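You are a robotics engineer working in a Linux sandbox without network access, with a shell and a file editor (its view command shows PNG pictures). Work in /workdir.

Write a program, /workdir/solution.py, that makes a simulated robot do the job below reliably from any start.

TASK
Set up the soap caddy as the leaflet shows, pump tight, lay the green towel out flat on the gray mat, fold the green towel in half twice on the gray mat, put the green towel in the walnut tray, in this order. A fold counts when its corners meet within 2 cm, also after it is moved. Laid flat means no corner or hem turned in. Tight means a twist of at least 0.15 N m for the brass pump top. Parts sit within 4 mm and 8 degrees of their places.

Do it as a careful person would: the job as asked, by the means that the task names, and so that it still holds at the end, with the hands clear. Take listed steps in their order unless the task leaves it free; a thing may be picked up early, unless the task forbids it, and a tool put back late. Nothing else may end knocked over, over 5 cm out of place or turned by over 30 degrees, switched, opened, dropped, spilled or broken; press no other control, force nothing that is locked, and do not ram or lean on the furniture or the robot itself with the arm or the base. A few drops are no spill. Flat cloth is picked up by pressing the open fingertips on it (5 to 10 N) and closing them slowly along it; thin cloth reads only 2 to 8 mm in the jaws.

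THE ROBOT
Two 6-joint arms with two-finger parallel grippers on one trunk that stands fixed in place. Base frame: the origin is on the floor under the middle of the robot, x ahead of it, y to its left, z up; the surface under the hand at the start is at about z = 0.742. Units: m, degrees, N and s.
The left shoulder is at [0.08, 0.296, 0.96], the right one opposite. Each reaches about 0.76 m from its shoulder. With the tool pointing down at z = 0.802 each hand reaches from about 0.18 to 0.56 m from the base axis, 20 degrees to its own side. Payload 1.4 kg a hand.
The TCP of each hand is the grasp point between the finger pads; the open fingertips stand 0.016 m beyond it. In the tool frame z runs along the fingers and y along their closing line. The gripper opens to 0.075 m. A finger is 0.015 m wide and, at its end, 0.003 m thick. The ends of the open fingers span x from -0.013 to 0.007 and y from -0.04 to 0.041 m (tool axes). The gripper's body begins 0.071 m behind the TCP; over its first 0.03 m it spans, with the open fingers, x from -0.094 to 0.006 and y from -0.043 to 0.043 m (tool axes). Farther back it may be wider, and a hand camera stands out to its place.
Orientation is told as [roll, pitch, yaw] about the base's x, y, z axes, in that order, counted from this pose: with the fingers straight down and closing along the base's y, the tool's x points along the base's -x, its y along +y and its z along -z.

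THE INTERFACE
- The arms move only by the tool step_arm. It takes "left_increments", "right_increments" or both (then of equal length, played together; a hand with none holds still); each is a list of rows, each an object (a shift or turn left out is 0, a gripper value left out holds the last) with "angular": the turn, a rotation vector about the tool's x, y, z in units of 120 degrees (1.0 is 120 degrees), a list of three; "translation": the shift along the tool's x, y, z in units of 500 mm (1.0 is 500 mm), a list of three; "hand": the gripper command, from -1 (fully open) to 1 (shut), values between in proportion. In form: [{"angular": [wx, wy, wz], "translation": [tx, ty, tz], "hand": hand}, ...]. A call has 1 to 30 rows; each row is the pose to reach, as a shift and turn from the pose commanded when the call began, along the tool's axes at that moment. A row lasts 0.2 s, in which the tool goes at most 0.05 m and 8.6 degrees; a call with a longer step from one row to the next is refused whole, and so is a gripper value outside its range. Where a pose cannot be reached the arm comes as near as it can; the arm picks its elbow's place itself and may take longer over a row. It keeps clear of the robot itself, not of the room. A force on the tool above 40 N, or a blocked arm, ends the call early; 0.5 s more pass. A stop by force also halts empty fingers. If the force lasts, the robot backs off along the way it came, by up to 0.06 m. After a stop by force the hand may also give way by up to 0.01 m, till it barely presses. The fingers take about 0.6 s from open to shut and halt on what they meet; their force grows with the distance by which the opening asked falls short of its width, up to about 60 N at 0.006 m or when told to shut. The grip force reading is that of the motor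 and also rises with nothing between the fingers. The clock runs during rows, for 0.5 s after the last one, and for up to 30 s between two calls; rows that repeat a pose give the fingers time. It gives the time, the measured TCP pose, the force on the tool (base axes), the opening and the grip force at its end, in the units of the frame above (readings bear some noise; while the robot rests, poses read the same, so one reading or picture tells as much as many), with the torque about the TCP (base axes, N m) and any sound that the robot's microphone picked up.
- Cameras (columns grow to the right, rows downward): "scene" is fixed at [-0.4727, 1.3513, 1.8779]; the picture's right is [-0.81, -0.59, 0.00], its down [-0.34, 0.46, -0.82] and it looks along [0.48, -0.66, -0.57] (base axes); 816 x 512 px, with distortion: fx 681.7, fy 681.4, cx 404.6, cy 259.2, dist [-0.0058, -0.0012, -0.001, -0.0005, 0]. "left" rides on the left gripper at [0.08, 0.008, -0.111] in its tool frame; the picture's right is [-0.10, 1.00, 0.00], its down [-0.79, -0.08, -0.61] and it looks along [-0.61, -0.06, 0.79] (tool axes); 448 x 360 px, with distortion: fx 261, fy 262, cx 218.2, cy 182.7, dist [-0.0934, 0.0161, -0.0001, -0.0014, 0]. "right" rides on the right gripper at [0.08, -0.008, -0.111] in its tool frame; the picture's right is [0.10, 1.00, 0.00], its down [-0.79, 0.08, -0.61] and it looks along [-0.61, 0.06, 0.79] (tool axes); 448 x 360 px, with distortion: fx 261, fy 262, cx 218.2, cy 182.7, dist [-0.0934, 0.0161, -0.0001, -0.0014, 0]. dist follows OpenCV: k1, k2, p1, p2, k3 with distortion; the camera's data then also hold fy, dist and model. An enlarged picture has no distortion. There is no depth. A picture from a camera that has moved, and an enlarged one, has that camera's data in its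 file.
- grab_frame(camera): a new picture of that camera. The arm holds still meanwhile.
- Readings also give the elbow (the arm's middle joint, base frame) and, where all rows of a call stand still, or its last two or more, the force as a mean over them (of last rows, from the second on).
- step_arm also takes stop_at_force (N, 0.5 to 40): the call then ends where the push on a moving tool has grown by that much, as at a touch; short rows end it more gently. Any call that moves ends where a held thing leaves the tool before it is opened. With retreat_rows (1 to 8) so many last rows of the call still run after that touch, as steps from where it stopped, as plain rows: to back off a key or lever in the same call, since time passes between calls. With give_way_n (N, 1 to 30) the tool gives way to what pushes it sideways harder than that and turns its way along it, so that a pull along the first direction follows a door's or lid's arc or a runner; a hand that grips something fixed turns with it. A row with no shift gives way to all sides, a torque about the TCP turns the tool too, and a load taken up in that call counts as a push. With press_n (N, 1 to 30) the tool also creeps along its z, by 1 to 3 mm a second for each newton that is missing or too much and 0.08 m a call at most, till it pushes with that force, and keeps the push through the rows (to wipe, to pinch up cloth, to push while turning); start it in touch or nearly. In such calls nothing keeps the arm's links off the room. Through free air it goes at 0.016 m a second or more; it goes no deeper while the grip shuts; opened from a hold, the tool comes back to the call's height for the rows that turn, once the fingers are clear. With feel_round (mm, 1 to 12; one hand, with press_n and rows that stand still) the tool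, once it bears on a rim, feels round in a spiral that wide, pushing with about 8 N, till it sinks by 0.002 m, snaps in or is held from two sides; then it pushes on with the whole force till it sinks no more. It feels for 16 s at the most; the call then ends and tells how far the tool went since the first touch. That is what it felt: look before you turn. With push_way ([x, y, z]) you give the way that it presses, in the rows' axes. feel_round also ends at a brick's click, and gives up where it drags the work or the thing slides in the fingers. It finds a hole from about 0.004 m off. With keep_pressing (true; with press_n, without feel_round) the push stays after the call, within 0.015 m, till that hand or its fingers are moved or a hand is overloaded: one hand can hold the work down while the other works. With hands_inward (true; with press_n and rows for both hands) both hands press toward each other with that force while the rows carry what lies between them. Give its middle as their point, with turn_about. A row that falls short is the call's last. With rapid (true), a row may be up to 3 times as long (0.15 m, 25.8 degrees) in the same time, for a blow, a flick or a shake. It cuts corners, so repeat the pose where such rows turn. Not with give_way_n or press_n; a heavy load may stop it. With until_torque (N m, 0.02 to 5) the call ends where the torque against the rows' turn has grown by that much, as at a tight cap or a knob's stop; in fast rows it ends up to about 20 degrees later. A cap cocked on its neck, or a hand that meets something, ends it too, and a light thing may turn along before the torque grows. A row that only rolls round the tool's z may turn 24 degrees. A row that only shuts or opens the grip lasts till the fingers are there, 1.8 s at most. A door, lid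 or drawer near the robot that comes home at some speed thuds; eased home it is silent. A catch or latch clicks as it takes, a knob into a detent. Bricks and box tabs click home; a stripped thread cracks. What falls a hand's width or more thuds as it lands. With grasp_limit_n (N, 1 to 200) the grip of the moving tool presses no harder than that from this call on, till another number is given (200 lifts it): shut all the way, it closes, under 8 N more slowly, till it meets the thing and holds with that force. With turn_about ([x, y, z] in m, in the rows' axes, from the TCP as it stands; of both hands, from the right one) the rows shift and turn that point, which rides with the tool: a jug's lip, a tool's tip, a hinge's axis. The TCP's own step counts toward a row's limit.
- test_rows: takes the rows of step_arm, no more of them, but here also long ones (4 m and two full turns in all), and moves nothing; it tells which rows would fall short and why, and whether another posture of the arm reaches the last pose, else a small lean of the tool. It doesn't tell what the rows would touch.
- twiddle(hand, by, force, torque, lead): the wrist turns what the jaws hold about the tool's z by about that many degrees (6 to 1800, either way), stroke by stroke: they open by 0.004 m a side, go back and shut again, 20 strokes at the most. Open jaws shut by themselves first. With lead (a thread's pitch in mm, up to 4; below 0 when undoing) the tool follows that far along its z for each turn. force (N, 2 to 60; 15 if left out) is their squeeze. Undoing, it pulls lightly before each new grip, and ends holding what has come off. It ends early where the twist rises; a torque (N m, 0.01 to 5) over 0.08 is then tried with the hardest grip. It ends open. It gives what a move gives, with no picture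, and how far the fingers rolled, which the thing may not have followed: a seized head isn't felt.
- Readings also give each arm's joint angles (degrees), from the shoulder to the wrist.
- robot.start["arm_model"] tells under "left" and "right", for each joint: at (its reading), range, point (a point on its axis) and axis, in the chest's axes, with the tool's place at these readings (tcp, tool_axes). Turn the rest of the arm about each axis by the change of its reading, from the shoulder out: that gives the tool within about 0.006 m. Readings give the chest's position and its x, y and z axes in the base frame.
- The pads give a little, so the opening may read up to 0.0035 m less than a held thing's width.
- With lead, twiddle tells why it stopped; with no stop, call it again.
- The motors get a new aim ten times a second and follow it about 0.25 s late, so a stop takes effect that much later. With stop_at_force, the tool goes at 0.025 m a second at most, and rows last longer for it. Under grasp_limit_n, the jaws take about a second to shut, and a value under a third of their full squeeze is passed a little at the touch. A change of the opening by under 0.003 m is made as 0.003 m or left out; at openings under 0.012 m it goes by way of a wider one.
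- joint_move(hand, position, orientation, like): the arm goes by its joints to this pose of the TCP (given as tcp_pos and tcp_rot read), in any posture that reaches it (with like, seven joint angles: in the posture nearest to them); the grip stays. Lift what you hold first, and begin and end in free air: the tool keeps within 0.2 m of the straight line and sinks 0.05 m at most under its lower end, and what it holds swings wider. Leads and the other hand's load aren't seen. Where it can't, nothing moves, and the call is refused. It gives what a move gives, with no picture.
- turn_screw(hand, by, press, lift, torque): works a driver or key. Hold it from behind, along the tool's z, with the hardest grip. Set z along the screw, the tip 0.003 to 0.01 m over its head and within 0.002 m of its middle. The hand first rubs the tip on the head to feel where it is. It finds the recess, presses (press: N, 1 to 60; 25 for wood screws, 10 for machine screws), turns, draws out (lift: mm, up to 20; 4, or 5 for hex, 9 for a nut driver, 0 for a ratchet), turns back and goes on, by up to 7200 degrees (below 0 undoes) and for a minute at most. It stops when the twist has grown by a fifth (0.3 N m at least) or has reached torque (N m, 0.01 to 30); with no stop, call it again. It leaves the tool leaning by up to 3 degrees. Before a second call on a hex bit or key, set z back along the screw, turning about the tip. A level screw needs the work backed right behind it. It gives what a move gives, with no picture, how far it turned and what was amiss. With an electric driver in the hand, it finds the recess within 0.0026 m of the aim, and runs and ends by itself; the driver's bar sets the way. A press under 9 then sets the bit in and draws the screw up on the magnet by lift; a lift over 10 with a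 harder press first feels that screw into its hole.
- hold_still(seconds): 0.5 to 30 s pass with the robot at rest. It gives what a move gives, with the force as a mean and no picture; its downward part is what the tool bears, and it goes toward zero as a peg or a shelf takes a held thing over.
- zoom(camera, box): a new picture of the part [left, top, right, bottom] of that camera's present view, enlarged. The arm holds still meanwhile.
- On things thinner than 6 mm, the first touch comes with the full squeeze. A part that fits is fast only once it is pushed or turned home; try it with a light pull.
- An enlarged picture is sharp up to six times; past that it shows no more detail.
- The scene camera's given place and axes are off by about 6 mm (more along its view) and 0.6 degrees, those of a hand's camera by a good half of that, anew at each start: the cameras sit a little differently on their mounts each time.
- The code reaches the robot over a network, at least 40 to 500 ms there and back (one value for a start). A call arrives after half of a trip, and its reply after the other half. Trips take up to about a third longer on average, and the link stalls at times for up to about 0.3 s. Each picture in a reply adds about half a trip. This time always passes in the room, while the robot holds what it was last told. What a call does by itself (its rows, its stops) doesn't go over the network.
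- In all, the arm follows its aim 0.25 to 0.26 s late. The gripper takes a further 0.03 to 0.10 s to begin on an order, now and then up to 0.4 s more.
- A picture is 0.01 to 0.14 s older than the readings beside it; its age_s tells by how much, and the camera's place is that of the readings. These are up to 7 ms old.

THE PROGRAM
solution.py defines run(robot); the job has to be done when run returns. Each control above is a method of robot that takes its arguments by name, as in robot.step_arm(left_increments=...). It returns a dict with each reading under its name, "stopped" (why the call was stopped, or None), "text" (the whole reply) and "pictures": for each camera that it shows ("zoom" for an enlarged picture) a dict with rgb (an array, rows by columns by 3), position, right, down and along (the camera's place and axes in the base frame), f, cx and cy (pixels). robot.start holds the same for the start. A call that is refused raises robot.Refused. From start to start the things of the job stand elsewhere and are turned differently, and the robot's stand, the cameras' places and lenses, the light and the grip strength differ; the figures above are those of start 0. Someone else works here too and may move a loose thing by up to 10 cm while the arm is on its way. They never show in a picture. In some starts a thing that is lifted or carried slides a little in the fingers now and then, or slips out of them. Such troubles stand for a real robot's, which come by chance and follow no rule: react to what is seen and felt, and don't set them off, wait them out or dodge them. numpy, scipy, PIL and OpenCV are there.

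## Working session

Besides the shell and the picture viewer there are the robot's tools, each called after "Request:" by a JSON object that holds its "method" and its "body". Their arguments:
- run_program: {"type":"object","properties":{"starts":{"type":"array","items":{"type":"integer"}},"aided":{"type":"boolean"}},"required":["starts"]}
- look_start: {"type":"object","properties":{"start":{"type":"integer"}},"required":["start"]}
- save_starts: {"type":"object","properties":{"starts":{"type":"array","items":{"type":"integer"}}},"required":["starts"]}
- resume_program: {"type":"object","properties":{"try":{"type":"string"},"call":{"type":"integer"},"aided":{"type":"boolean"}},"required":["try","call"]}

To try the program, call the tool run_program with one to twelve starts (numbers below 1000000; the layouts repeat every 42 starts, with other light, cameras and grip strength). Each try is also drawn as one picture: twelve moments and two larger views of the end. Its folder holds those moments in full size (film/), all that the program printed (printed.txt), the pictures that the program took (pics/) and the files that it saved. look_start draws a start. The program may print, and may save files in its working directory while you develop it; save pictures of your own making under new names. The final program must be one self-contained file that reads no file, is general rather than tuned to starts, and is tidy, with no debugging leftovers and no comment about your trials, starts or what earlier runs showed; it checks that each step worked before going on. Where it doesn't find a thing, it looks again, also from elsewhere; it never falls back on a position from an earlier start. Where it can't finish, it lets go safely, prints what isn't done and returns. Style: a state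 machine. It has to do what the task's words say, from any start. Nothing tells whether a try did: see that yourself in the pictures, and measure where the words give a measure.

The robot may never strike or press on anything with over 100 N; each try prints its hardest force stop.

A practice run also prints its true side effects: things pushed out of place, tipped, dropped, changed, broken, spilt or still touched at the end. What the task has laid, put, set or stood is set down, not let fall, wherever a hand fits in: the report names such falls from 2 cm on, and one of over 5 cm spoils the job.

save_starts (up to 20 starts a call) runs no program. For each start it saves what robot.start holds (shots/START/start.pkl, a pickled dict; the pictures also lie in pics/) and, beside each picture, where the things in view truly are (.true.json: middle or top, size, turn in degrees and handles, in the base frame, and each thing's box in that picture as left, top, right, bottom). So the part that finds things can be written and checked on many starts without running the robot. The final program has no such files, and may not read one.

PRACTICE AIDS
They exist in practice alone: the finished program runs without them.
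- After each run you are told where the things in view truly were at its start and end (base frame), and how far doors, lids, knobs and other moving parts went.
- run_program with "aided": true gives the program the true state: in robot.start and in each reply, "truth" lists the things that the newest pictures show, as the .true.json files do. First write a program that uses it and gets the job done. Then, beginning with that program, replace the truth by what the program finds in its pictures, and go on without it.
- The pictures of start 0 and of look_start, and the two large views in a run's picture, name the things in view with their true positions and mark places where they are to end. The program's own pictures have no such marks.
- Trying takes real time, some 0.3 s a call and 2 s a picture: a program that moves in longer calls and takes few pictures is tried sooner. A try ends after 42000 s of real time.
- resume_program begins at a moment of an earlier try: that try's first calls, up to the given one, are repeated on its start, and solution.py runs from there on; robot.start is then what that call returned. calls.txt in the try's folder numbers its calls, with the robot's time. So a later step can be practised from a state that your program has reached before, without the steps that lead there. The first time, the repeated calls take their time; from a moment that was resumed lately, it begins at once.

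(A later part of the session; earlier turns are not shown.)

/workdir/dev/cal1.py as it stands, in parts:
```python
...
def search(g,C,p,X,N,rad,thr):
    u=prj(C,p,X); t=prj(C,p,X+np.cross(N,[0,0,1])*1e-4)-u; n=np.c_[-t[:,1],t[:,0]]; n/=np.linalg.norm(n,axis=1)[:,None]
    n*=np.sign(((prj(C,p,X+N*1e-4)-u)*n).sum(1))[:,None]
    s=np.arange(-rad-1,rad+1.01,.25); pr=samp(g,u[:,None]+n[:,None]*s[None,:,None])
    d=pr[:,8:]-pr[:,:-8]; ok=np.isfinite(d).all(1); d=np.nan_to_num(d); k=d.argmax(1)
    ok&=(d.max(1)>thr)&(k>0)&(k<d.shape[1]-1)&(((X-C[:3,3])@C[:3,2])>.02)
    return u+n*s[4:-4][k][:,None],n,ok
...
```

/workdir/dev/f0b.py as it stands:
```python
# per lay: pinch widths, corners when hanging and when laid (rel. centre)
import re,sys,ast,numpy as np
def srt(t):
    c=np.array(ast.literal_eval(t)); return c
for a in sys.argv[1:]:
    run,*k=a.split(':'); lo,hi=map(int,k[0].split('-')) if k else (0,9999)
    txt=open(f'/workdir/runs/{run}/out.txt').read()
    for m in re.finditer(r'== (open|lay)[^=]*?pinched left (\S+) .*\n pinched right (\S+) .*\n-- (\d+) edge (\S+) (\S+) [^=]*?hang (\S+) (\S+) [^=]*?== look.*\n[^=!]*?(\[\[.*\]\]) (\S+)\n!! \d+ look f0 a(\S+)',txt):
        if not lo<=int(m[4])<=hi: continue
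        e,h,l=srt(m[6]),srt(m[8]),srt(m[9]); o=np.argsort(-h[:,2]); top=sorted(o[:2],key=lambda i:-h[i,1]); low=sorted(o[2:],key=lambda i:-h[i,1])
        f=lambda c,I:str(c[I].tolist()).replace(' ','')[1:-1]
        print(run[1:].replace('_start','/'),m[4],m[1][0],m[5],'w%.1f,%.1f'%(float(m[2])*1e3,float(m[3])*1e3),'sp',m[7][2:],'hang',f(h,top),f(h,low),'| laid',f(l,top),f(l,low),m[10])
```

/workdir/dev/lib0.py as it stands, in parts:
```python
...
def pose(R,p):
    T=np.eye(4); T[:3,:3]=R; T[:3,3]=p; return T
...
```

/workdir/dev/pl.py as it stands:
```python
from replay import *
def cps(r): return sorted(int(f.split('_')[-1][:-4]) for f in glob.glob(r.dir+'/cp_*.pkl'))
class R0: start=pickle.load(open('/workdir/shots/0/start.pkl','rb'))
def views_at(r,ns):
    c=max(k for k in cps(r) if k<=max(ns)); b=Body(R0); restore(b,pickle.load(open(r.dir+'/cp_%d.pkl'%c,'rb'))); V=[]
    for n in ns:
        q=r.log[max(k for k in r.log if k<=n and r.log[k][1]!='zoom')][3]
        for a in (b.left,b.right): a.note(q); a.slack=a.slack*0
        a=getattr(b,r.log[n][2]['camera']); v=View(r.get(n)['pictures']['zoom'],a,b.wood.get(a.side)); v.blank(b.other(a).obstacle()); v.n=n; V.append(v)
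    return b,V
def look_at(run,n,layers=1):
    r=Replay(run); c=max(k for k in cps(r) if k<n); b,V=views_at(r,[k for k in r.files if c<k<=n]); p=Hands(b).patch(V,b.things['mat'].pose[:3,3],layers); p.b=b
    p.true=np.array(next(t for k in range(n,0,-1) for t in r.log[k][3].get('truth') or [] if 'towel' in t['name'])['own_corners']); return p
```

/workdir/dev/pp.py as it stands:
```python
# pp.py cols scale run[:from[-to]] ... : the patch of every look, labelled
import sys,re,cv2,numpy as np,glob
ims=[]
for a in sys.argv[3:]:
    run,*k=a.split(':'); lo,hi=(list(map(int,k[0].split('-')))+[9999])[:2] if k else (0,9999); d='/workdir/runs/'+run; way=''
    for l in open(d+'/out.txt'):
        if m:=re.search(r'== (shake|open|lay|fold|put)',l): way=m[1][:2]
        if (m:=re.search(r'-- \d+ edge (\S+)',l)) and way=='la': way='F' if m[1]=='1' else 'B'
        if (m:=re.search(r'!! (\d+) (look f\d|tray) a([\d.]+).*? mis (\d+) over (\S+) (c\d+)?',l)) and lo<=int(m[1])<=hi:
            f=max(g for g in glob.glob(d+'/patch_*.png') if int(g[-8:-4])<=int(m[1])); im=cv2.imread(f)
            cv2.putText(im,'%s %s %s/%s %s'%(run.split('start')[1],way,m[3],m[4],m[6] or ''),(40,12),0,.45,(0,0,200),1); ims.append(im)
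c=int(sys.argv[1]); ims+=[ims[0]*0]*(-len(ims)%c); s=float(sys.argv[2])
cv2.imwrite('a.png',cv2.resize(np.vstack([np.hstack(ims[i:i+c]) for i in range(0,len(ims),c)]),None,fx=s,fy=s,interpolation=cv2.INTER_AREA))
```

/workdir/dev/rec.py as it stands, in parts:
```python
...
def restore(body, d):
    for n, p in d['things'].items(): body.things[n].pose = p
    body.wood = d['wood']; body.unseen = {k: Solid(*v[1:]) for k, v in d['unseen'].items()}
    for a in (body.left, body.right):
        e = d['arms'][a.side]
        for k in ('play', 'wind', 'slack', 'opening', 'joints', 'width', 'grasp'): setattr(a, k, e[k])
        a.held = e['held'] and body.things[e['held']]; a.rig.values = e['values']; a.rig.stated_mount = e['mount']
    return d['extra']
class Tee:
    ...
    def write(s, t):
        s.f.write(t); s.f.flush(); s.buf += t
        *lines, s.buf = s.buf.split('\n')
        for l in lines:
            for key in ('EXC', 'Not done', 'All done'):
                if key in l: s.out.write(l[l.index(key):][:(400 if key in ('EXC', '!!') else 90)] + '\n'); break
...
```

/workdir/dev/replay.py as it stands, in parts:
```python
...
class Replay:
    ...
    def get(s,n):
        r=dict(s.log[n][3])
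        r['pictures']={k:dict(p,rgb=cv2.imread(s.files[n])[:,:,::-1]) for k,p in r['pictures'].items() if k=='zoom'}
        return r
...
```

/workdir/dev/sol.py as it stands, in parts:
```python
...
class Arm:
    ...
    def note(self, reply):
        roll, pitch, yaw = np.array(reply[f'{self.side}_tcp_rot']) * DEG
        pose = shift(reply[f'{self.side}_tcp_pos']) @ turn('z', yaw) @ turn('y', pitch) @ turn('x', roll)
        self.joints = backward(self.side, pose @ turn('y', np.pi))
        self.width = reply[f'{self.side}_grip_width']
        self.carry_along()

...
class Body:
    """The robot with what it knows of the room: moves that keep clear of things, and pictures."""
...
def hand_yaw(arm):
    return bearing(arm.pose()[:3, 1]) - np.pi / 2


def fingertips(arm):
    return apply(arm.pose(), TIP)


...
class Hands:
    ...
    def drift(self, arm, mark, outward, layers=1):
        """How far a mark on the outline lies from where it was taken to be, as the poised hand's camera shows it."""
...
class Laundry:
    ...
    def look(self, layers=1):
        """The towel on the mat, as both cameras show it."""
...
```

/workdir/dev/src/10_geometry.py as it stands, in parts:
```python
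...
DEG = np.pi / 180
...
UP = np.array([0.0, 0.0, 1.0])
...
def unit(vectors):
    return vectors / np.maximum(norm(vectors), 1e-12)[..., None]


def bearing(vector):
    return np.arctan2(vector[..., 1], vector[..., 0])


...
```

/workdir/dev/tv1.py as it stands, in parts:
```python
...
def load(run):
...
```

```bash
cd /workdir/dev; grep -A22 "== open" ../runs/053_start22/out.txt | head -30 | cut -c1-220
```

```text
== open the towel call 715 t=975 cpu=102
 flaps [np.float64(0.64), np.float64(0.53)]
poise left [309.3 147.4 742. ] 0.9 [ 0. -0.]
 drift left [-1.5  5.5  0. ]
poise right [ 465.9 -123.3  742. ] 0.1 [ 0. -0.]
 drift right [2.5 3.  0. ]
 pinched left 0.0058 [10.7 -7.4  3.9]
 pinched right 0.0051 [1.  8.8 1.3]
-- 722 edge 1 [[2,-70,4],[-146,181,2],[-23,97,3],[-149,-193,3]] 0.54
 course left [0. 0.] course right [0. 0.] course left [ 0. 20.] course right [ 0. 10.] course left [ 0. 20.] course right [ 0. 10.] span 311 course left [ 0. 20.] course right [ 0. 10.] span 312 course left [ 0. 20.] cou
 course left [ 0. 20.] course right [ 0. 10.]== look at the towel call 732 t=1014 cpu=104
[[104,-155,3],[99,156,3],[-82,180,5],[-104,-169,3]] 0.85
!! 736 look f0 a0.87 [356. 247.] mis 24 over -19 c176 0.85
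== lay the towel flat call 736 t=1019 cpu=107
poise left [568.  120.3 742. ] 1.0 [ -5. -25.]
 drift left [ 0.  -6.7  0. ]
poise right [ 568.8 -198.2  742. ] 0.4 [  0. -15.]
 drift right [-6.   2.7  0. ]
 pinched left 0.0106 [21.6 -5.7  4.5]
 pinched right 0.0065 [16.3  5.9  1.2]
-- 743 edge 1 [[116,-144,2],[125,141,4],[-59,185,6],[-90,-168,3]] 0.86
 course left [ 0. 40.] course right [ 0. 20.] course left [ 0. 20.] course right [ 0. 20.] course left [ 0. 20.] course right [ 0. 20.] span 314 course left [ 0. 20.] course right [ 0. 20.]-- 747 hang 0.305 [[-153,-146,2
 course left [ 0. 20.] course right [ 0. 10.]== look at the towel call 752 t=1059 cpu=108
--
== open the towel call 914 t=1412 cpu=145
 flaps [np.float64(0.56), np.float64(1.0)]
poise left [452.2  57.2 742. ] 0.2 [ 0. -0.]
 drift left [ 1.2 -2.   0. ]
poise right [ 329.4 -244.9  742. ] 0.4 [ 0. -0.]
 drift right [ 1. -6.  0.]
```

```bash
cd /workdir/dev; python - <<'E'
s=open('f0b.py').read()
s=s.replace(r"(\S+) [^=]*?hang (\S+) (\S+) [^=]*?== look.*\n[^=!]*?(\[\[.*\]\]) (\S+)\n",r"(\S+) [^=]*?hang (\S+) (\S+) [^=]*?== look.*\n[^=!]*?(\[\[\S*\]\]) (\S+)\n").replace(r"pinched left (\S+) .*\n pinched right (\S+) .*\n",r"pinched left (\S+) [^\n]*\n pinched right (\S+) [^\n]*\n")
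s=s.replace("    for m in re.finditer","    txt=re.sub(r'(?m)^.*course left[^\\n]*?(?=-- |== )','',txt); txt=re.sub(r'(?m)^   \\[.*\\n','',txt)\n    for m in re.finditer").replace("look f0 a(\\S+)","look f0 a(\\S+)")
open('f0b.py','w').write(s)
E
python f0b.py 053_start22 | head -3; grep -m2 -o "hang .*" ../runs/053_start22/out.txt
```

```text
hang 0.301 [[-159,-145,248],[-140,164,231],[-160,172,80],[-167,-175,71]] 0.27
hang 0.305 [[-153,-146,248],[-155,152,249],[-158,186,91],[-169,-163,61]] 0.23
```

```bash
cd /workdir/dev; cat > f0b.py <<'E'
# per lay: pinch widths, corners when hanging and when laid (rel. centre)
import re,sys,ast,numpy as np
A=lambda t:np.array(ast.literal_eval(t))
def lays(run):
    B=re.split(r'== ',open(f'/workdir/runs/{run}/out.txt').read())
    for b,nx in zip(B,B[1:]):
        h=re.search(r'hang (\S+) (\[\S*)',b); l=re.search(r'(\[\[\S*\]\]) (\S+)\n!! \d+ look f0 a(\S+).* mis (\d+)',nx)
        if b.startswith(('open','lay')) and h and l:
            e=re.search(r'-- (\d+) edge (\S+) (\S+)',b); w=re.findall(r'pinched \w+ (\S+)',b); c=re.findall(r'course \w+ \[ *(\S+)\. +(\S+)\.\]',b)
            H=A(h[2]); o=np.argsort(-H[:,2]); top=sorted(o[:2],key=lambda i:-H[i,1]); low=sorted(o[2:],key=lambda i:-H[i,1])
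            yield dict(n=int(e[1]),kind='O' if b[0]=='o' else 'FB'[e[2]!='1'],w=[float(x)*1e3 for x in w[-2:]],span=float(h[1]),hang=H[top+low],laid=A(l[1])[top+low],open=float(l[2]),mis=int(l[4]),tilt=[int(x[1]) for x in c[-2:]],ptilt=[x for x in re.findall(r'poise.*\[ *\S+\. +(\S+)\.\]',b)])
if __name__=='__main__':
  for run in sys.argv[1:]:
    for d in lays(run):
        f=lambda c:' '.join(','.join(map(str,p)) for p in c.tolist())
        print(run[1:].replace('_start','/'),d['n'],d['kind'],'w%.0f,%.0f'%tuple(d['w']),'s%.0f'%(d['span']*1e3),'t'+','.join(d['ptilt']+list(map(str,d['tilt']))),'hang z',f(d['hang'][None,:,2]),'laid',f(d['laid'][:2]),'/',f(d['laid'][2:,:2]),d['open'])
E
python f0b.py 053_start22 053_start39 053_start8 053_start10;  python f0b.py 052_start{1,15,18,5,7,6}
```

```text
53/22 722 O w6,5 s301 t-0,-0,20,10 hang z 231,248,80,71 laid 99,156,3 104,-155,3 / -82,180 -104,-169 0.85
53/22 743 F w11,6 s305 t-25,-15,20,10 hang z 249,248,91,61 laid 79,160,4 103,-168,3 / -86,184 -78,-168 0.82
53/22 763 F w4,5 s311 t-20,-15,20,10 hang z 238,253,86,63 laid 77,159,3 137,-175,6 / -68,178 -76,-174 0.77
53/22 788 B w5,7 s302 t-0,-0,10,10 hang z 243,242,105,74 laid -150,168,6 -112,-163,3 / 30,173 56,-173 0.79
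53/22 809 F w8,6 s303 t-5,-0,20,10 hang z 246,251,82,77 laid 98,163,3 80,-174,3 / -42,182 -70,-168 0.75
53/22 833 F w7,6 s303 t-25,-10,20,10 hang z 248,250,89,82 laid 89,169,3 83,-175,3 / -47,177 -62,-175 0.73
53/22 921 O w5,21 s317 t-0,-0,20,10 hang z 221,278,77,32 laid 125,155,3 118,-171,5 / -18,200 -129,-132 0.92
53/22 945 F w4,5 s310 t-30,-10,20,10 hang z 234,252,57,45 laid 85,159,3 112,-180,3 / -103,195 -134,-160 0.95
53/22 969 F w4,5 s307 t-20,-10,20,10 hang z 237,250,62,46 laid 87,148,3 113,-188,3 / -100,190 -130,-166 0.94
53/22 990 B w5,4 s301 t-0,-0,10,10 hang z 252,239,91,54 laid -135,166,10 -133,-163,3 / 111,183 115,-174 0.92
53/22 1011 F w4,5 s299 t-20,-10,20,10 hang z 251,258,35,46 laid 130,163,3 119,-174,3 / -121,180 -132,-178 0.97
53/39 518 O w6,3 s309 t10,-15,10,30 hang z 245,232,117,51 laid 69,179,6 82,-169,3 / -50,205 -109,-145 0.78
53/39 544 F w6,6 s309 t-0,-25,10,30 hang z 221,248,113,73 laid 67,167,5 92,-181,6 / -51,187 -86,-167 0.74
53/39 568 F w6,5 s306 t-0,-25,10,30 hang z 232,252,117,81 laid 67,168,6 84,-179,5 / -51,193 -91,-161 0.75
53/39 593 B w5,5 s293 t-0,-0,-10,0 hang z 252,238,45,82 laid -129,164,4 -123,-169,4 / 55,167 127,-178 0.88
53/39 617 F w6,5 s299 t-0,-20,10,30 hang z 249,251,79,32 laid 104,150,5 138,-172,3 / -74,194 -114,-159 0.94
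53/39 643 F w6,5 s286 t-0,-30,10,30 hang z 253,252,84,59 laid 102,149,7 137,-176,3 / -70,189 -114,-164 0.89
53/39 797 O w5,4 s297 t10,-10,10,30 hang z 262,222,40,75 laid 115,170,4 104,-130,3 / -67,140 -61,-212 0.84
53/39 821 F w5,5 s305 t-0,-25,10,30 hang z 264,215,43,76 laid 129,164,9 109,-129,3 / -122,146 -71,-205 0.95
53/39 846 F w5,6 s281 t-0,-30,10,30 hang z 264,219,40,98 laid 130,162,8 107,-143,4 / -119,145 -67,-206 0.92
53/39 871 B w4,5 s301 t5,-0,-10,0 hang z 247,246,61,83 laid -132,163,7 -134,-161,7 / 118,164 109,-193 0.93
53/39 896 F w5,5 s298 t-0,-15,10,30 hang z 262,253,43,36 laid 130,164,6 133,-176,3 / -122,174 -116,-184 0.98
53/8 487 O w12,5 s315 t5,-0,10,10 hang z 223,257,90,32 laid 93,134,3 132,-171,5 / -71,199 -121,-153 0.94
53/8 511 F w7,5 s312 t-5,-0,10,10 hang z 226,256,91,32 laid 87,155,3 128,-175,3 / -78,195 -121,-158 0.9
53/8 536 F w4,4 s317 t-5,-0,10,10 hang z 228,258,87,39 laid 73,150,3 137,-172,3 / -90,190 -117,-164 0.93
53/8 560 B w5,5 s305 t-0,-0,0,0 hang z 241,240,47,62 laid -126,167,3 -115,-166,4 / 123,185 140,-171 0.97
53/8 585 F w5,4 s284 t-5,-0,10,10 hang z 252,255,36,47 laid 119,168,3 132,-168,3 / -134,167 -115,-188 0.97
53/8 796 O w5,4 s312 t10,-0,10,10 hang z 268,203,34,76 laid 139,175,2 110,-133,4 / -109,147 -58,-204 0.93
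53/8 821 F w5,5 s297 t-10,-0,10,10 hang z 262,217,41,78 laid 122,175,5 104,-137,6 / -127,146 -63,-203 0.92
53/8 845 F w5,8 s298 t-5,-0,10,10 hang z 253,253,35,82 laid 111,176,4 99,-140,3 / -135,137 -58,-209 0.93
53/8 869 B w4,6 s303 t5,-0,0,0 hang z 240,257,57,56 laid -127,163,4 -118,-170,9 / 122,176 98,-164 0.94
53/8 894 F w5,5 s295 t-5,-0,10,10 hang z 252,260,34,59 laid 115,174,4 151,-155,1 / -139,160 -89,-192 0.96
53/8 914 F w4,5 s296 t-0,-0,10,10 hang z 251,268,28,21 laid 114,171,4 138,-162,7 / -140,166 -105,-190 0.97
53/10 454 O w3,2 s321 t10,-0,20,10 hang z 260,252,48,5 laid 116,168,18 113,-174,3 / -130,180 -140,-176 0.97
53/10 474 F w4,3 s315 t-15,-5,20,10 hang z 260,253,47,19 laid 121,167,13 113,-176,3 / -127,186 -139,-171 0.98
53/10 494 F w4,3 s312 t-15,-5,20,10 hang z 264,249,49,15 laid 124,168,15 113,-174,3 / -126,188 -138,-169 0.97
53/10 516 B w4,5 s301 t5,5,0,0 hang z 237,242,51,70 laid -123,165,3 -125,-164,15 / 126,160 103,-196 0.91
53/10 540 F w4,4 s299 t-15,-0,20,10 hang z 247,250,43,16 laid 120,163,5 125,-173,3 / -133,174 -127,-182 0.99
53/10 610 O w4,4 s293 t-0,5,20,10 hang z 258,274,26,25 laid 131,161,3 131,-163,3 / -116,182 -49,-166 0.85
53/10 635 F w4,4 s304 t-15,-10,20,10 hang z 260,254,21,20 laid 135,172,3 121,-176,3 / -113,188 -130,-169 0.97
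53/10 767 O w5,3 s299 t-0,-0,20,10 hang z 270,274,46,23 laid 131,171,18 137,-169,3 / -118,179 -110,-177 0.96
53/10 793 F w4,4 s312 t-20,-10,20,10 hang z 268,251,41,5 laid 115,167,16 123,-173,3 / -135,174 -124,-182 0.96
53/10 819 F w4,3 s311 t-15,-10,20,10 hang z 264,249,44,20 laid 115,166,17 116,-174,3 / -134,179 -135,-177 0.97
53/10 839 B w4,5 s299 t5,5,0,0 hang z 241,240,42,74 laid -124,161,4 -128,-169,4 / 129,152 90,-202 0.9
53/10 863 F w5,4 s301 t-20,-0,20,10 hang z 244,256,51,21 laid 127,168,4 130,-167,6 / -125,180 -119,-176 0.97
52/1 528 O w3,4 s300 t-0,-0,10,10 hang z 252,278,29,30 laid 131,169,3 121,-171,17 / -120,185 -122,-171 0.96
52/15 527 O w6,6 s380 t-0,-5,30,30 hang z 262,278,149,73 laid 131,217,7 130,-206,21 / -2,15 -15,-71 0.49
52/15 582 O w4,2 s320 t-20,-10,30,40 hang z 249,255,34,30 laid 124,180,3 118,-163,8 / -123,191 -132,-166 0.98
52/18 587 O w4,7 s304 t-0,-0,20,10 hang z 264,266,40,28 laid 147,162,1 125,-170,17 / -44,173 -124,-172 0.9
52/18 613 B w6,3 s316 t-0,-0,10,0 hang z 255,245,127,47 laid -101,170,3 -130,-159,11 / 78,213 124,-139 0.89
52/18 637 F w4,7 s296 t-0,-5,20,10 hang z 257,268,36,39 laid 135,166,3 124,-165,12 / -111,183 -128,-172 0.96
52/18 661 B w6,7 s300 t-0,-0,10,0 hang z 241,245,79,48 laid -131,170,3 -127,-165,6 / 120,185 78,-167 0.88
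52/18 685 F w4,7 s317 t-15,-0,20,10 hang z 249,251,29,56 laid 129,182,3 146,-158,3 / -121,175 -105,-182 0.97
52/5 620 O w3,7 s296 t-15,-0,30,30 hang z 249,274,21,105 laid 123,174,3 176,-167,5 / -125,143 -28,-168 0.97
52/5 646 B w6,4 s296 t-0,-0,10,10 hang z 227,215,64,106 laid -114,166,3 -109,-147,3 / 97,151 66,-195 0.79
52/5 666 F w3,6 s300 t-20,-10,30,30 hang z 248,272,36,44 laid 133,169,3 134,-170,5 / -120,179 -115,-178 0.98
52/7 525 O w2,2 s308 t-0,-10,10,20 hang z 262,258,76,11 laid 130,167,3 126,-173,7 / -122,179 -127,-177 0.98
52/6 519 O w2,8 s359 t-0,-0,20,10 hang z 262,244,107,63 laid 105,198,14 124,-206,6 / -34,23 -38,-71 0.45
52/6 574 O w1,4 s314 t-15,5,20,10 hang z 251,268,9,81 laid 122,153,6 92,-196,33 / -135,136 -20,-153 0.82
52/6 595 F w3,4 s322 t-25,-10,20,10 hang z 247,290,26,63 laid 116,177,4 170,-155,5 / -137,148 -59,-182 0.98
52/6 618 B w6,4 s288 t-0,-0,10,10 hang z 241,220,89,63 laid -129,165,4 -123,-168,3 / 99,174 85,-178 0.81
52/6 638 F w3,4 s297 t-15,-0,30,10 hang z 246,272,31,40 laid 130,164,5 117,-170,7 / -120,184 -130,-173 0.96
```

```bash
cd /workdir/dev; export OMP_NUM_THREADS=1; cat > f0c.py <<'E'
from f0b import *
import glob,os
for b in sys.argv[1:]:
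    D=[dict(d,run=r) for r in sorted(map(os.path.basename,glob.glob(f'/workdir/runs/{b}_*'))) for d in lays(r)]
    for k in 'OFB':
        E=[d for d in D if d['kind']==k and d['span']<.345 and d['open']>.65]
        if E: print(b,k,len(E),'top z',sorted(int(d['hang'][:2,2].min()) for d in E),'open',sorted(round(d['open']*100) for d in E))
E
python f0c.py 050 051 052 053; python pp.py 7 1 053_start8:440-925 053_start10:420-560
```

```text
050 F 1 top z [258] open [97]
051 O 4 top z [209, 215, 220, 248] open [71, 92, 94, 98]
051 F 2 top z [248, 252] open [96, 98]
051 B 4 top z [235, 244, 245, 246] open [85, 91, 94, 97]
052 O 13 top z [210, 249, 249, 249, 251, 252, 255, 256, 258, 258, 262, 262, 264] open [76, 82, 90, 90, 95, 95, 95, 96, 96, 97, 97, 98, 98]
052 F 10 top z [232, 244, 246, 247, 248, 249, 249, 254, 256, 257] open [83, 92, 95, 96, 96, 97, 97, 98, 98, 98]
052 B 10 top z [215, 220, 227, 230, 234, 234, 238, 239, 241, 245] open [79, 81, 88, 88, 89, 91, 91, 91, 96, 97]
053 O 18 top z [203, 221, 222, 223, 229, 231, 232, 246, 246, 251, 252, 253, 253, 256, 258, 262, 268, 270] open [78, 84, 85, 85, 92, 92, 93, 94, 94, 96, 96, 96, 96, 96, 97, 97, 97, 97]
053 F 35 top z [215, 217, 219, 221, 226, 227, 228, 232, 234, 237, 238, 238, 244, 246, 247, 248, 248, 249, 249, 249, 250, 251, 251, 251, 251, 251, 252, 252, 252, 253, 253, 253, 254, 255, 262] open [73, 74, 75, 75, 77, 82, 89, 90, 92, 92, 93, 93, 94, 94, 95, 95, 95, 96, 96, 96, 96, 97, 97, 97, 97, 97, 97, 97, 97, 97, 97, 97, 98, 98, 99]
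053 B 9 top z [234, 237, 238, 239, 240, 240, 240, 242, 246] open [79, 88, 90, 91, 92, 93, 93, 94, 97]
```

View /workdir/dev/a.png

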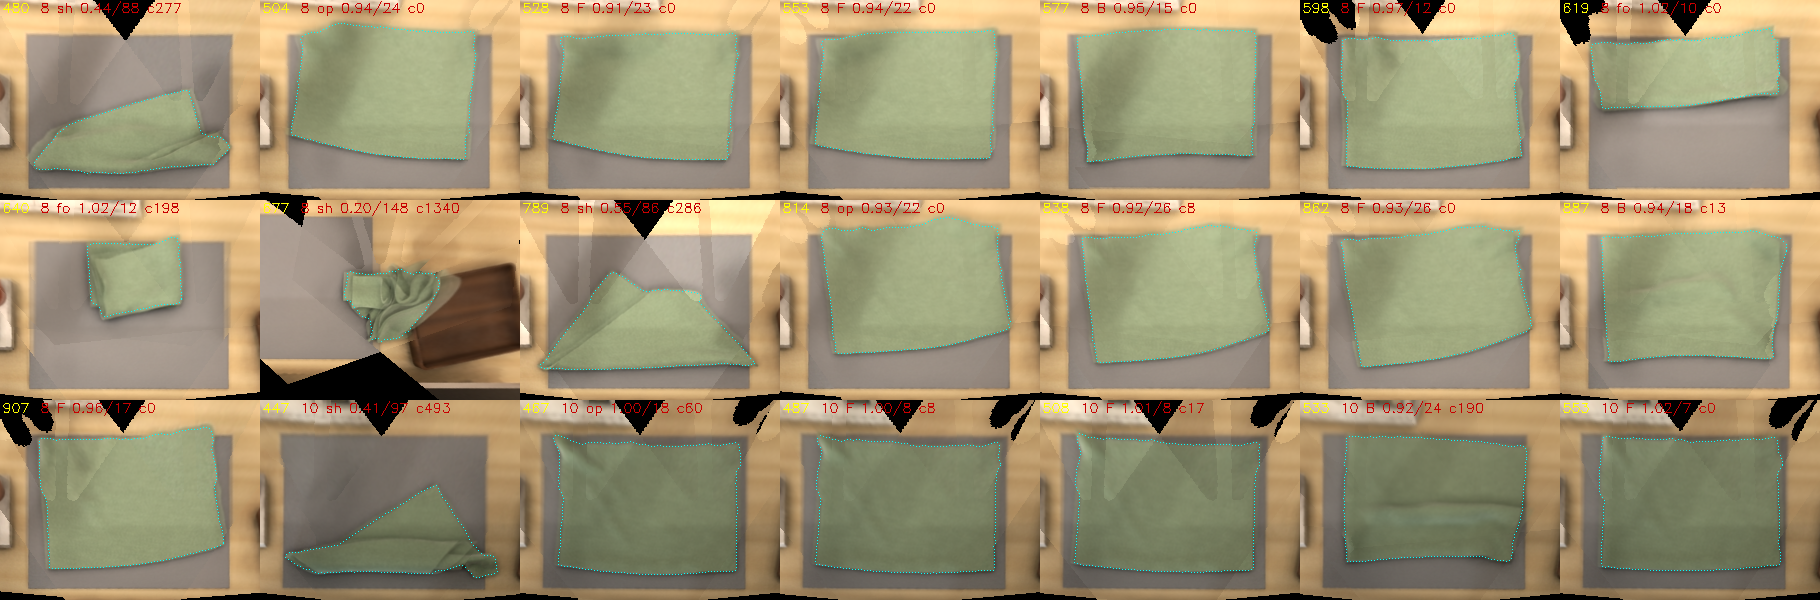

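```bash
cd /workdir/dev; for r in ../runs/053_*; do grep -o "beyond.*beyond [-0-9]*\|!! .* look f[12].*\|!! .* tray.*\|Setback in .[fpslo].*towel.*" $r/out.txt | sed "s/^/${r##*start} /; s/look //; s/!! //; s/  */ /g; s/\.\( \|\]\)/\1/g" | cut -c1-130; done; grep "look f0 a\(1\.\|0\.9[6-9]\)" ../runs/053_start{10,12}/out.txt | sed 's/.*!!//'
```

```text
10 beyond 6 beyond 10
10 574 f1 a1.08 [379 142] mis 14 over 1 c0 [[8, -8], [-4, -8]]
10 beyond 13 beyond 5
10 678 f1 a1.05 [378 141] mis 16 over 6 c1 [[12, -20], [-7, -10]]
10 beyond 6 beyond -4
11 beyond 11 beyond -6
11 577 f1 a1.02 [365 138] mis 5 over -5 c0 [[6, -14], [-2, -10]]
11 594 f2 a1.00 [186 137] mis 7 over -21 c40 out [-5 5 7 -7] far [ 2 1 0 -4] spread 14
11 612 tray a0.97 [185 132] mis 7 over -15 at [ 1 -5] out [-8 6 7 -5] far [ 2 -2 -1 1] spread 15
12 beyond 4 beyond 14
12 580 f1 a1.05 [374 142] mis 11 over -16 c0 [[-3, 5], [11, 12]]
12 597 f2 a1.00 [184 144] mis 9 over -57 c102 out [-4 1 4 -1] far [ 14 12 -8 -19] spread 33
12 615 tray a0.97 [177 145] mis 11 over -13 at [ -3 -12] out [-3 1 5 -4] far [ 14 12 -10 -16] spread 30
12 642 f2 a0.97 [177 146] mis 11 over 260 c7 out [-3 1 5 -4] far [ 14 12 -10 -16] spread 30
12 660 tray a0.92 [165 147] mis 15 over -4 at [-10 -26] out [-4 -1 3 1] far [ 15 12 -11 -16] spread 32
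12 687 f2 a0.91 [166 146] mis 13 over 266 c240 out [-4 -1 3 1] far [ 15 12 -11 -16] spread 32
12 beyond 9 beyond 14
12 938 f1 a1.04 [372 141] mis 9 over -12 c0 [[-3, 9], [10, 18]]
14 beyond 4 beyond 6
14 582 f1 a1.01 [364 135] mis 5 over -16 c30 [[-1, 5], [-3, 8]]
14 599 f2 a1.07 [182 148] mis 9 over -28 c45 out [ 2 6 -0 -8] far [-6 -9 8 7] spread 21
14 618 tray a0.98 [176 144] mis 10 over -5 at [-5 -6] out [ 4 5 -0 -9] far [-7 -9 7 10] spread 24
22 beyond 3 beyond 13
22 1046 f1 a1.04 [368 137] mis 7 over -13 c0 [[-4, 9], [9, 12]]
22 1063 f2 a1.00 [186 136] mis 6 over -66 c10 out [-7 3 8 -5] far [ 5 1 1 -7] spread 16
22 1082 tray a0.91 [180 132] mis 11 over -15 at [-7 9] out [-4 2 7 -5] far [ 4 1 -1 -4] spread 12
22 1105 f2 a0.92 [179 133] mis 10 over 247 c8 out [-4 2 7 -5] far [ 4 1 -1 -4] spread 12
25 beyond 7 beyond 16
25 591 f1 a1.05 [367 139] mis 9 over -8 c0 [[1, -7], [-1, -5]]
25 608 f2 a1.04 [185 141] mis 7 over -30 c28 out [ 3 8 0 -12] far [-0 -0 2 -1] spread 20
25 626 tray a0.95 [180 134] mis 9 over -8 at [-3 10] out [-5 9 5 -9] far [-3 -3 -1 6] spread 21
32 beyond 8 beyond 4
32 496 f1 a1.02 [362 134] mis 5 over -13 c0 [[4, -9], [-4, -7]]
32 513 f2 a1.05 [186 142] mis 7 over -68 c86 out [ 0 7 2 -10] far [-5 -6 5 5] spread 20
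32 531 tray a0.95 [176 135] mis 7 over -9 at [-14 12] out [-3 2 5 -4] far [-8 -7 6 9] spread 17
39 beyond 14 beyond -7
39 938 f1 a0.99 [369 133] mis 8 over 2 c0 [[10, -11], [-4, -7]]
39 959 f2 a0.99 [184 136] mis 8 over -9 c0 out [-3 4 3 -3] far [ 2 -1 4 -5] spread 11
39 977 tray a0.97 [184 131] mis 7 over -10 at [ 2 -10] out [-7 4 6 -4] far [ 3 -5 3 -0] spread 14
8 beyond 7 beyond 19
8 619 f1 a1.02 [373 141] mis 10 over 9 c0 [[-7, 10], [17, 20]]
8 640 f2 a1.02 [186 148] mis 12 over -9 c198 out [-5 2 7 -4] far [ 23 -12 16 -27] spread 49
8 Setback in "shake the towel out": the towel hangs in a lump
8 beyond 6 beyond 17
9 beyond 4 beyond 4
9 702 f1 a1.03 [372 137] mis 9 over -2 c0 [[2, -10], [-8, -8]]
9 723 f2 a1.05 [192 138] mis 9 over -5 c269 out [ 1 8 9 -19] far [ 1 -3 -2 5] spread 29
9 Setback in "shake the towel out": the towel hangs in a lump
9 Setback in "shake the towel out": the jaws missed the towel
9 Setback in "shake the towel out": the towel hangs in a lump
9 Setback in "shake the towel out": the towel hangs in a lump
9 Setback in "shake the towel out": the towel hangs in a lump
9 beyond 4 beyond 2
9 915 f1 a1.03 [368 134] mis 7 over -7 c0 [[0, -10], [-1, -6]]
9 936 f2 a1.06 [190 142] mis 7 over -9 c237 out [-1 4 4 -7] far [-1 -3 2 3] spread 13
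9 beyond 8 beyond 4
9 1047 f1 a1.04 [374 138] mis 13 over -3 c0 [[6, -11], [-4, -6]]
 467 look f0 a1.00 [376. 274.] mis 18 over -4 c60 0.97
 487 look f0 a1.00 [368. 268.] mis 8 over -6 c8 0.98
 508 look f0 a1.01 [368. 269.] mis 8 over -2 c17 0.97
 553 look f0 a1.02 [368. 268.] mis 7 over -8 c0 0.99
 653 look f0 a1.00 [364. 265.] mis 9 over -2 c0 0.97
 785 look f0 a0.98 [361. 271.] mis 15 over 6 c150 0.96
 811 look f0 a1.00 [361. 276.] mis 14 over -8 c57 0.96
 832 look f0 a1.00 [369. 273.] mis 11 over -8 c52 0.97
 880 look f0 a0.99 [360. 267.] mis 11 over -4 c19 0.97
 516 look f0 a0.97 [363. 267.] mis 17 over -2 c17 0.96
 537 look f0 a0.98 [366. 275.] mis 14 over -16 c44 0.96
 559 look f0 a0.98 [364. 273.] mis 12 over -15 c26 0.97
 853 look f0 a0.97 [362. 266.] mis 15 over -2 c29 0.95
 873 look f0 a0.97 [368. 267.] mis 17 over -9 c66 0.97
 917 look f0 a0.98 [357. 270.] mis 11 over -14 c0 0.97
```

```bash
cd /workdir/dev; export OMP_NUM_THREADS=1; cat > f2.py <<'E'
# per second fold: truth of corners (bottom->top pairs) and of the hand through the moves
from pl import *
import re
mm=lambda v:','.join(str(int(round(x*1e3))) for x in v)
def T(r,k): return np.array(next(t for j in range(k,0,-1) for t in r.log[j][3].get('truth') or [] if 'towel' in t['name'])['own_corners'])
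for run in sys.argv[1:]:
    r=Replay(run); txt=open(r.dir+'/out.txt').read(); b=Body(R0); restore(b,pickle.load(open(r.dir+'/cp_%d.pkl'%cps(r)[-1],'rb')))
    for m in re.finditer(r'call (\d+) .*\npoise (\w+) .*?\] (\S+) \[(.*)\]\n drift.*\n.*pinched \w+ (\S+) .*\n-- (\d+) pinched.*\n.* end (\S+) \[(.*?)\]\n.*-- (\d+) over(?:.*\n){1,3}?!! (\d+) look f2.*(out.*)',txt):
        s,n,o,e=int(m[1]),int(m[6]),int(m[9]),int(m[10]); arm=getattr(b,m[2]); c=T(r,s); mov=np.argsort(-arm.way*c[:,1])[:2]; fix=[i for i in range(4) if i not in mov]
        al=unit((c[mov].mean(0)-c[fix].mean(0))*[1,1,0]); ax=np.array([np.cross(al,UP)*arm.way,al,UP]); L=lambda p:mm(ax@p)
        def tip(k): arm.note(r.log[k][3]); return fingertips(arm),round(hand_yaw(arm)/DEG),round(np.arcsin(arm.pose()[2,0])/DEG)
        t0,t1=tip(n),tip(o)
        print(run[1:].replace('_start','/'),m[2][0],'w%.0f'%(float(m[5])*1e3),'ax%.0f'%(bearing(ax[0])/DEG),'pinch',L(t0[0]-c[mov].mean(0)),t0[1:],'draw',m[7][:5],'moved',L(T(r,o)[fix].mean(0)-c[fix].mean(0))[:-2],'over',L(t1[0]-T(r,o)[fix].mean(0)),t1[1:],'held',L(T(r,o)[mov].mean(0)-t1[0]),'end',L(T(r,e)[mov].mean(0)-T(r,e)[fix].mean(0)))
E
python f2.py $(cd ../runs; ls -d 052_* 053_*); python pp.py 7 1 053_start12:570-700 053_start14:570-700 053_start9:700-730 053_start9:900-940 053_start25:585-700 053_start32:490-700 053_start39:930-999
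```

```text
52/1 l w10 ax-1 pinch -60,-16,-2 (-1, 0) draw 0.036 moved 0,50, over -68,31,22 (-1, -10) held 56,31,12 end -1,0,14
52/15 r w8 ax-1 pinch -53,-14,-8 (0, 0) draw 0.09 moved 6,100 over -62,38,27 (0, -20) held 40,22,24 end -1,1,14
52/18 r w8 ax3 pinch -54,-8,-5 (4, 0) draw 0.0 moved 3,23 over -61,36,26 (4, -10) held 35,26,12 end -8,-5,15
52/19 l w6 ax-0 pinch -54,-10,-4 (-1, 0) draw 0.0 moved 0,22, over -62,34,24 (-1, 0) held 47,11,12 end -10,-17,12
52/30 l w8 ax3 pinch -52,-14,-8 (2, 0) draw 0.0 moved 4,21, over -57,40,23 (2, 0) held 41,23,13 end -8,0,16
52/37 r w6 ax8 pinch -63,-10,-4 (8, 0) draw 0.043 moved 1,48, over -68,33,28 (9, -10) held 55,12,14 end -3,-2,14
52/4 l w9 ax-1 pinch -56,-16,-2 (-2, 0) draw 0.0 moved 1,16 over -51,34,20 (-2, -10) held 44,20,21 end 5,1,16
52/5 r w8 ax1 pinch -56,-10,-10 (2, 0) draw 0.087 moved 7,90 over -65,42,24 (2, -20) held 42,19,27 end 0,-3,13
52/6 r w8 ax-3 pinch -35,-14,-7 (-2, 0) draw 0.038 moved 28,51,- over -65,38,22 (-2, -20) held 28,14,21 end -18,-6,14
52/7 l w9 ax-1 pinch -57,-17,-6 (-1, 0) draw 0.038 moved 2,49 over -60,32,22 (-1, -10) held 45,22,18 end -2,-7,14
53/12 r w7 ax-0 pinch -46,-9,-7 (1, 0) draw 0.09 moved 5,99 over -76,46,24 (1, -10) held 44,10,18 end -27,-1,10
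53/14 r w7 ax-7 pinch -61,-13,-5 (-6, 1) draw 0.09 moved 5,102 over -62,41,29 (-7, -20) held 51,28,20 end 14,9,13
53/22 r w7 ax-1 pinch -48,-12,-7 (1, 0) draw 0.050 moved -1,62, over -63,41,25 (1, -10) held 43,25,16 end -6,-3,13
53/25 l w6 ax4 pinch -60,-15,-3 (3, 0) draw 0.0 moved -2,19 over -61,53,24 (3, -11) held 57,18,18 end 1,11,15
53/32 l w8 ax2 pinch -65,-19,-1 (2, 0) draw 0.045 moved -8,56, over -63,41,18 (2, -21) held 57,30,24 end 10,7,15
53/39 l w8 ax0 pinch -64,-11,-3 (0, 1) draw 0.0 moved -1,18 over -69,39,22 (0, 0) held 59,21,10 end -1,1,12
53/8 r w7 ax4 pinch -53,-11,-5 (5, 0) draw 0.09 moved 6,106 over -92,54,22 (5, -10) held 44,8,10 end -38,3,11
53/9 l w8 ax-1 pinch -53,-13,-8 (0, 0) draw 0.046 moved 4,57, over -54,41,23 (-1, -10) held 34,22,21 end 2,10,13
53/9 l w8 ax-1 pinch -62,-13,-1 (0, 0) draw 0.045 moved -10,57 over -54,40,22 (0, -10) held 47,24,16 end 4,3,16
```

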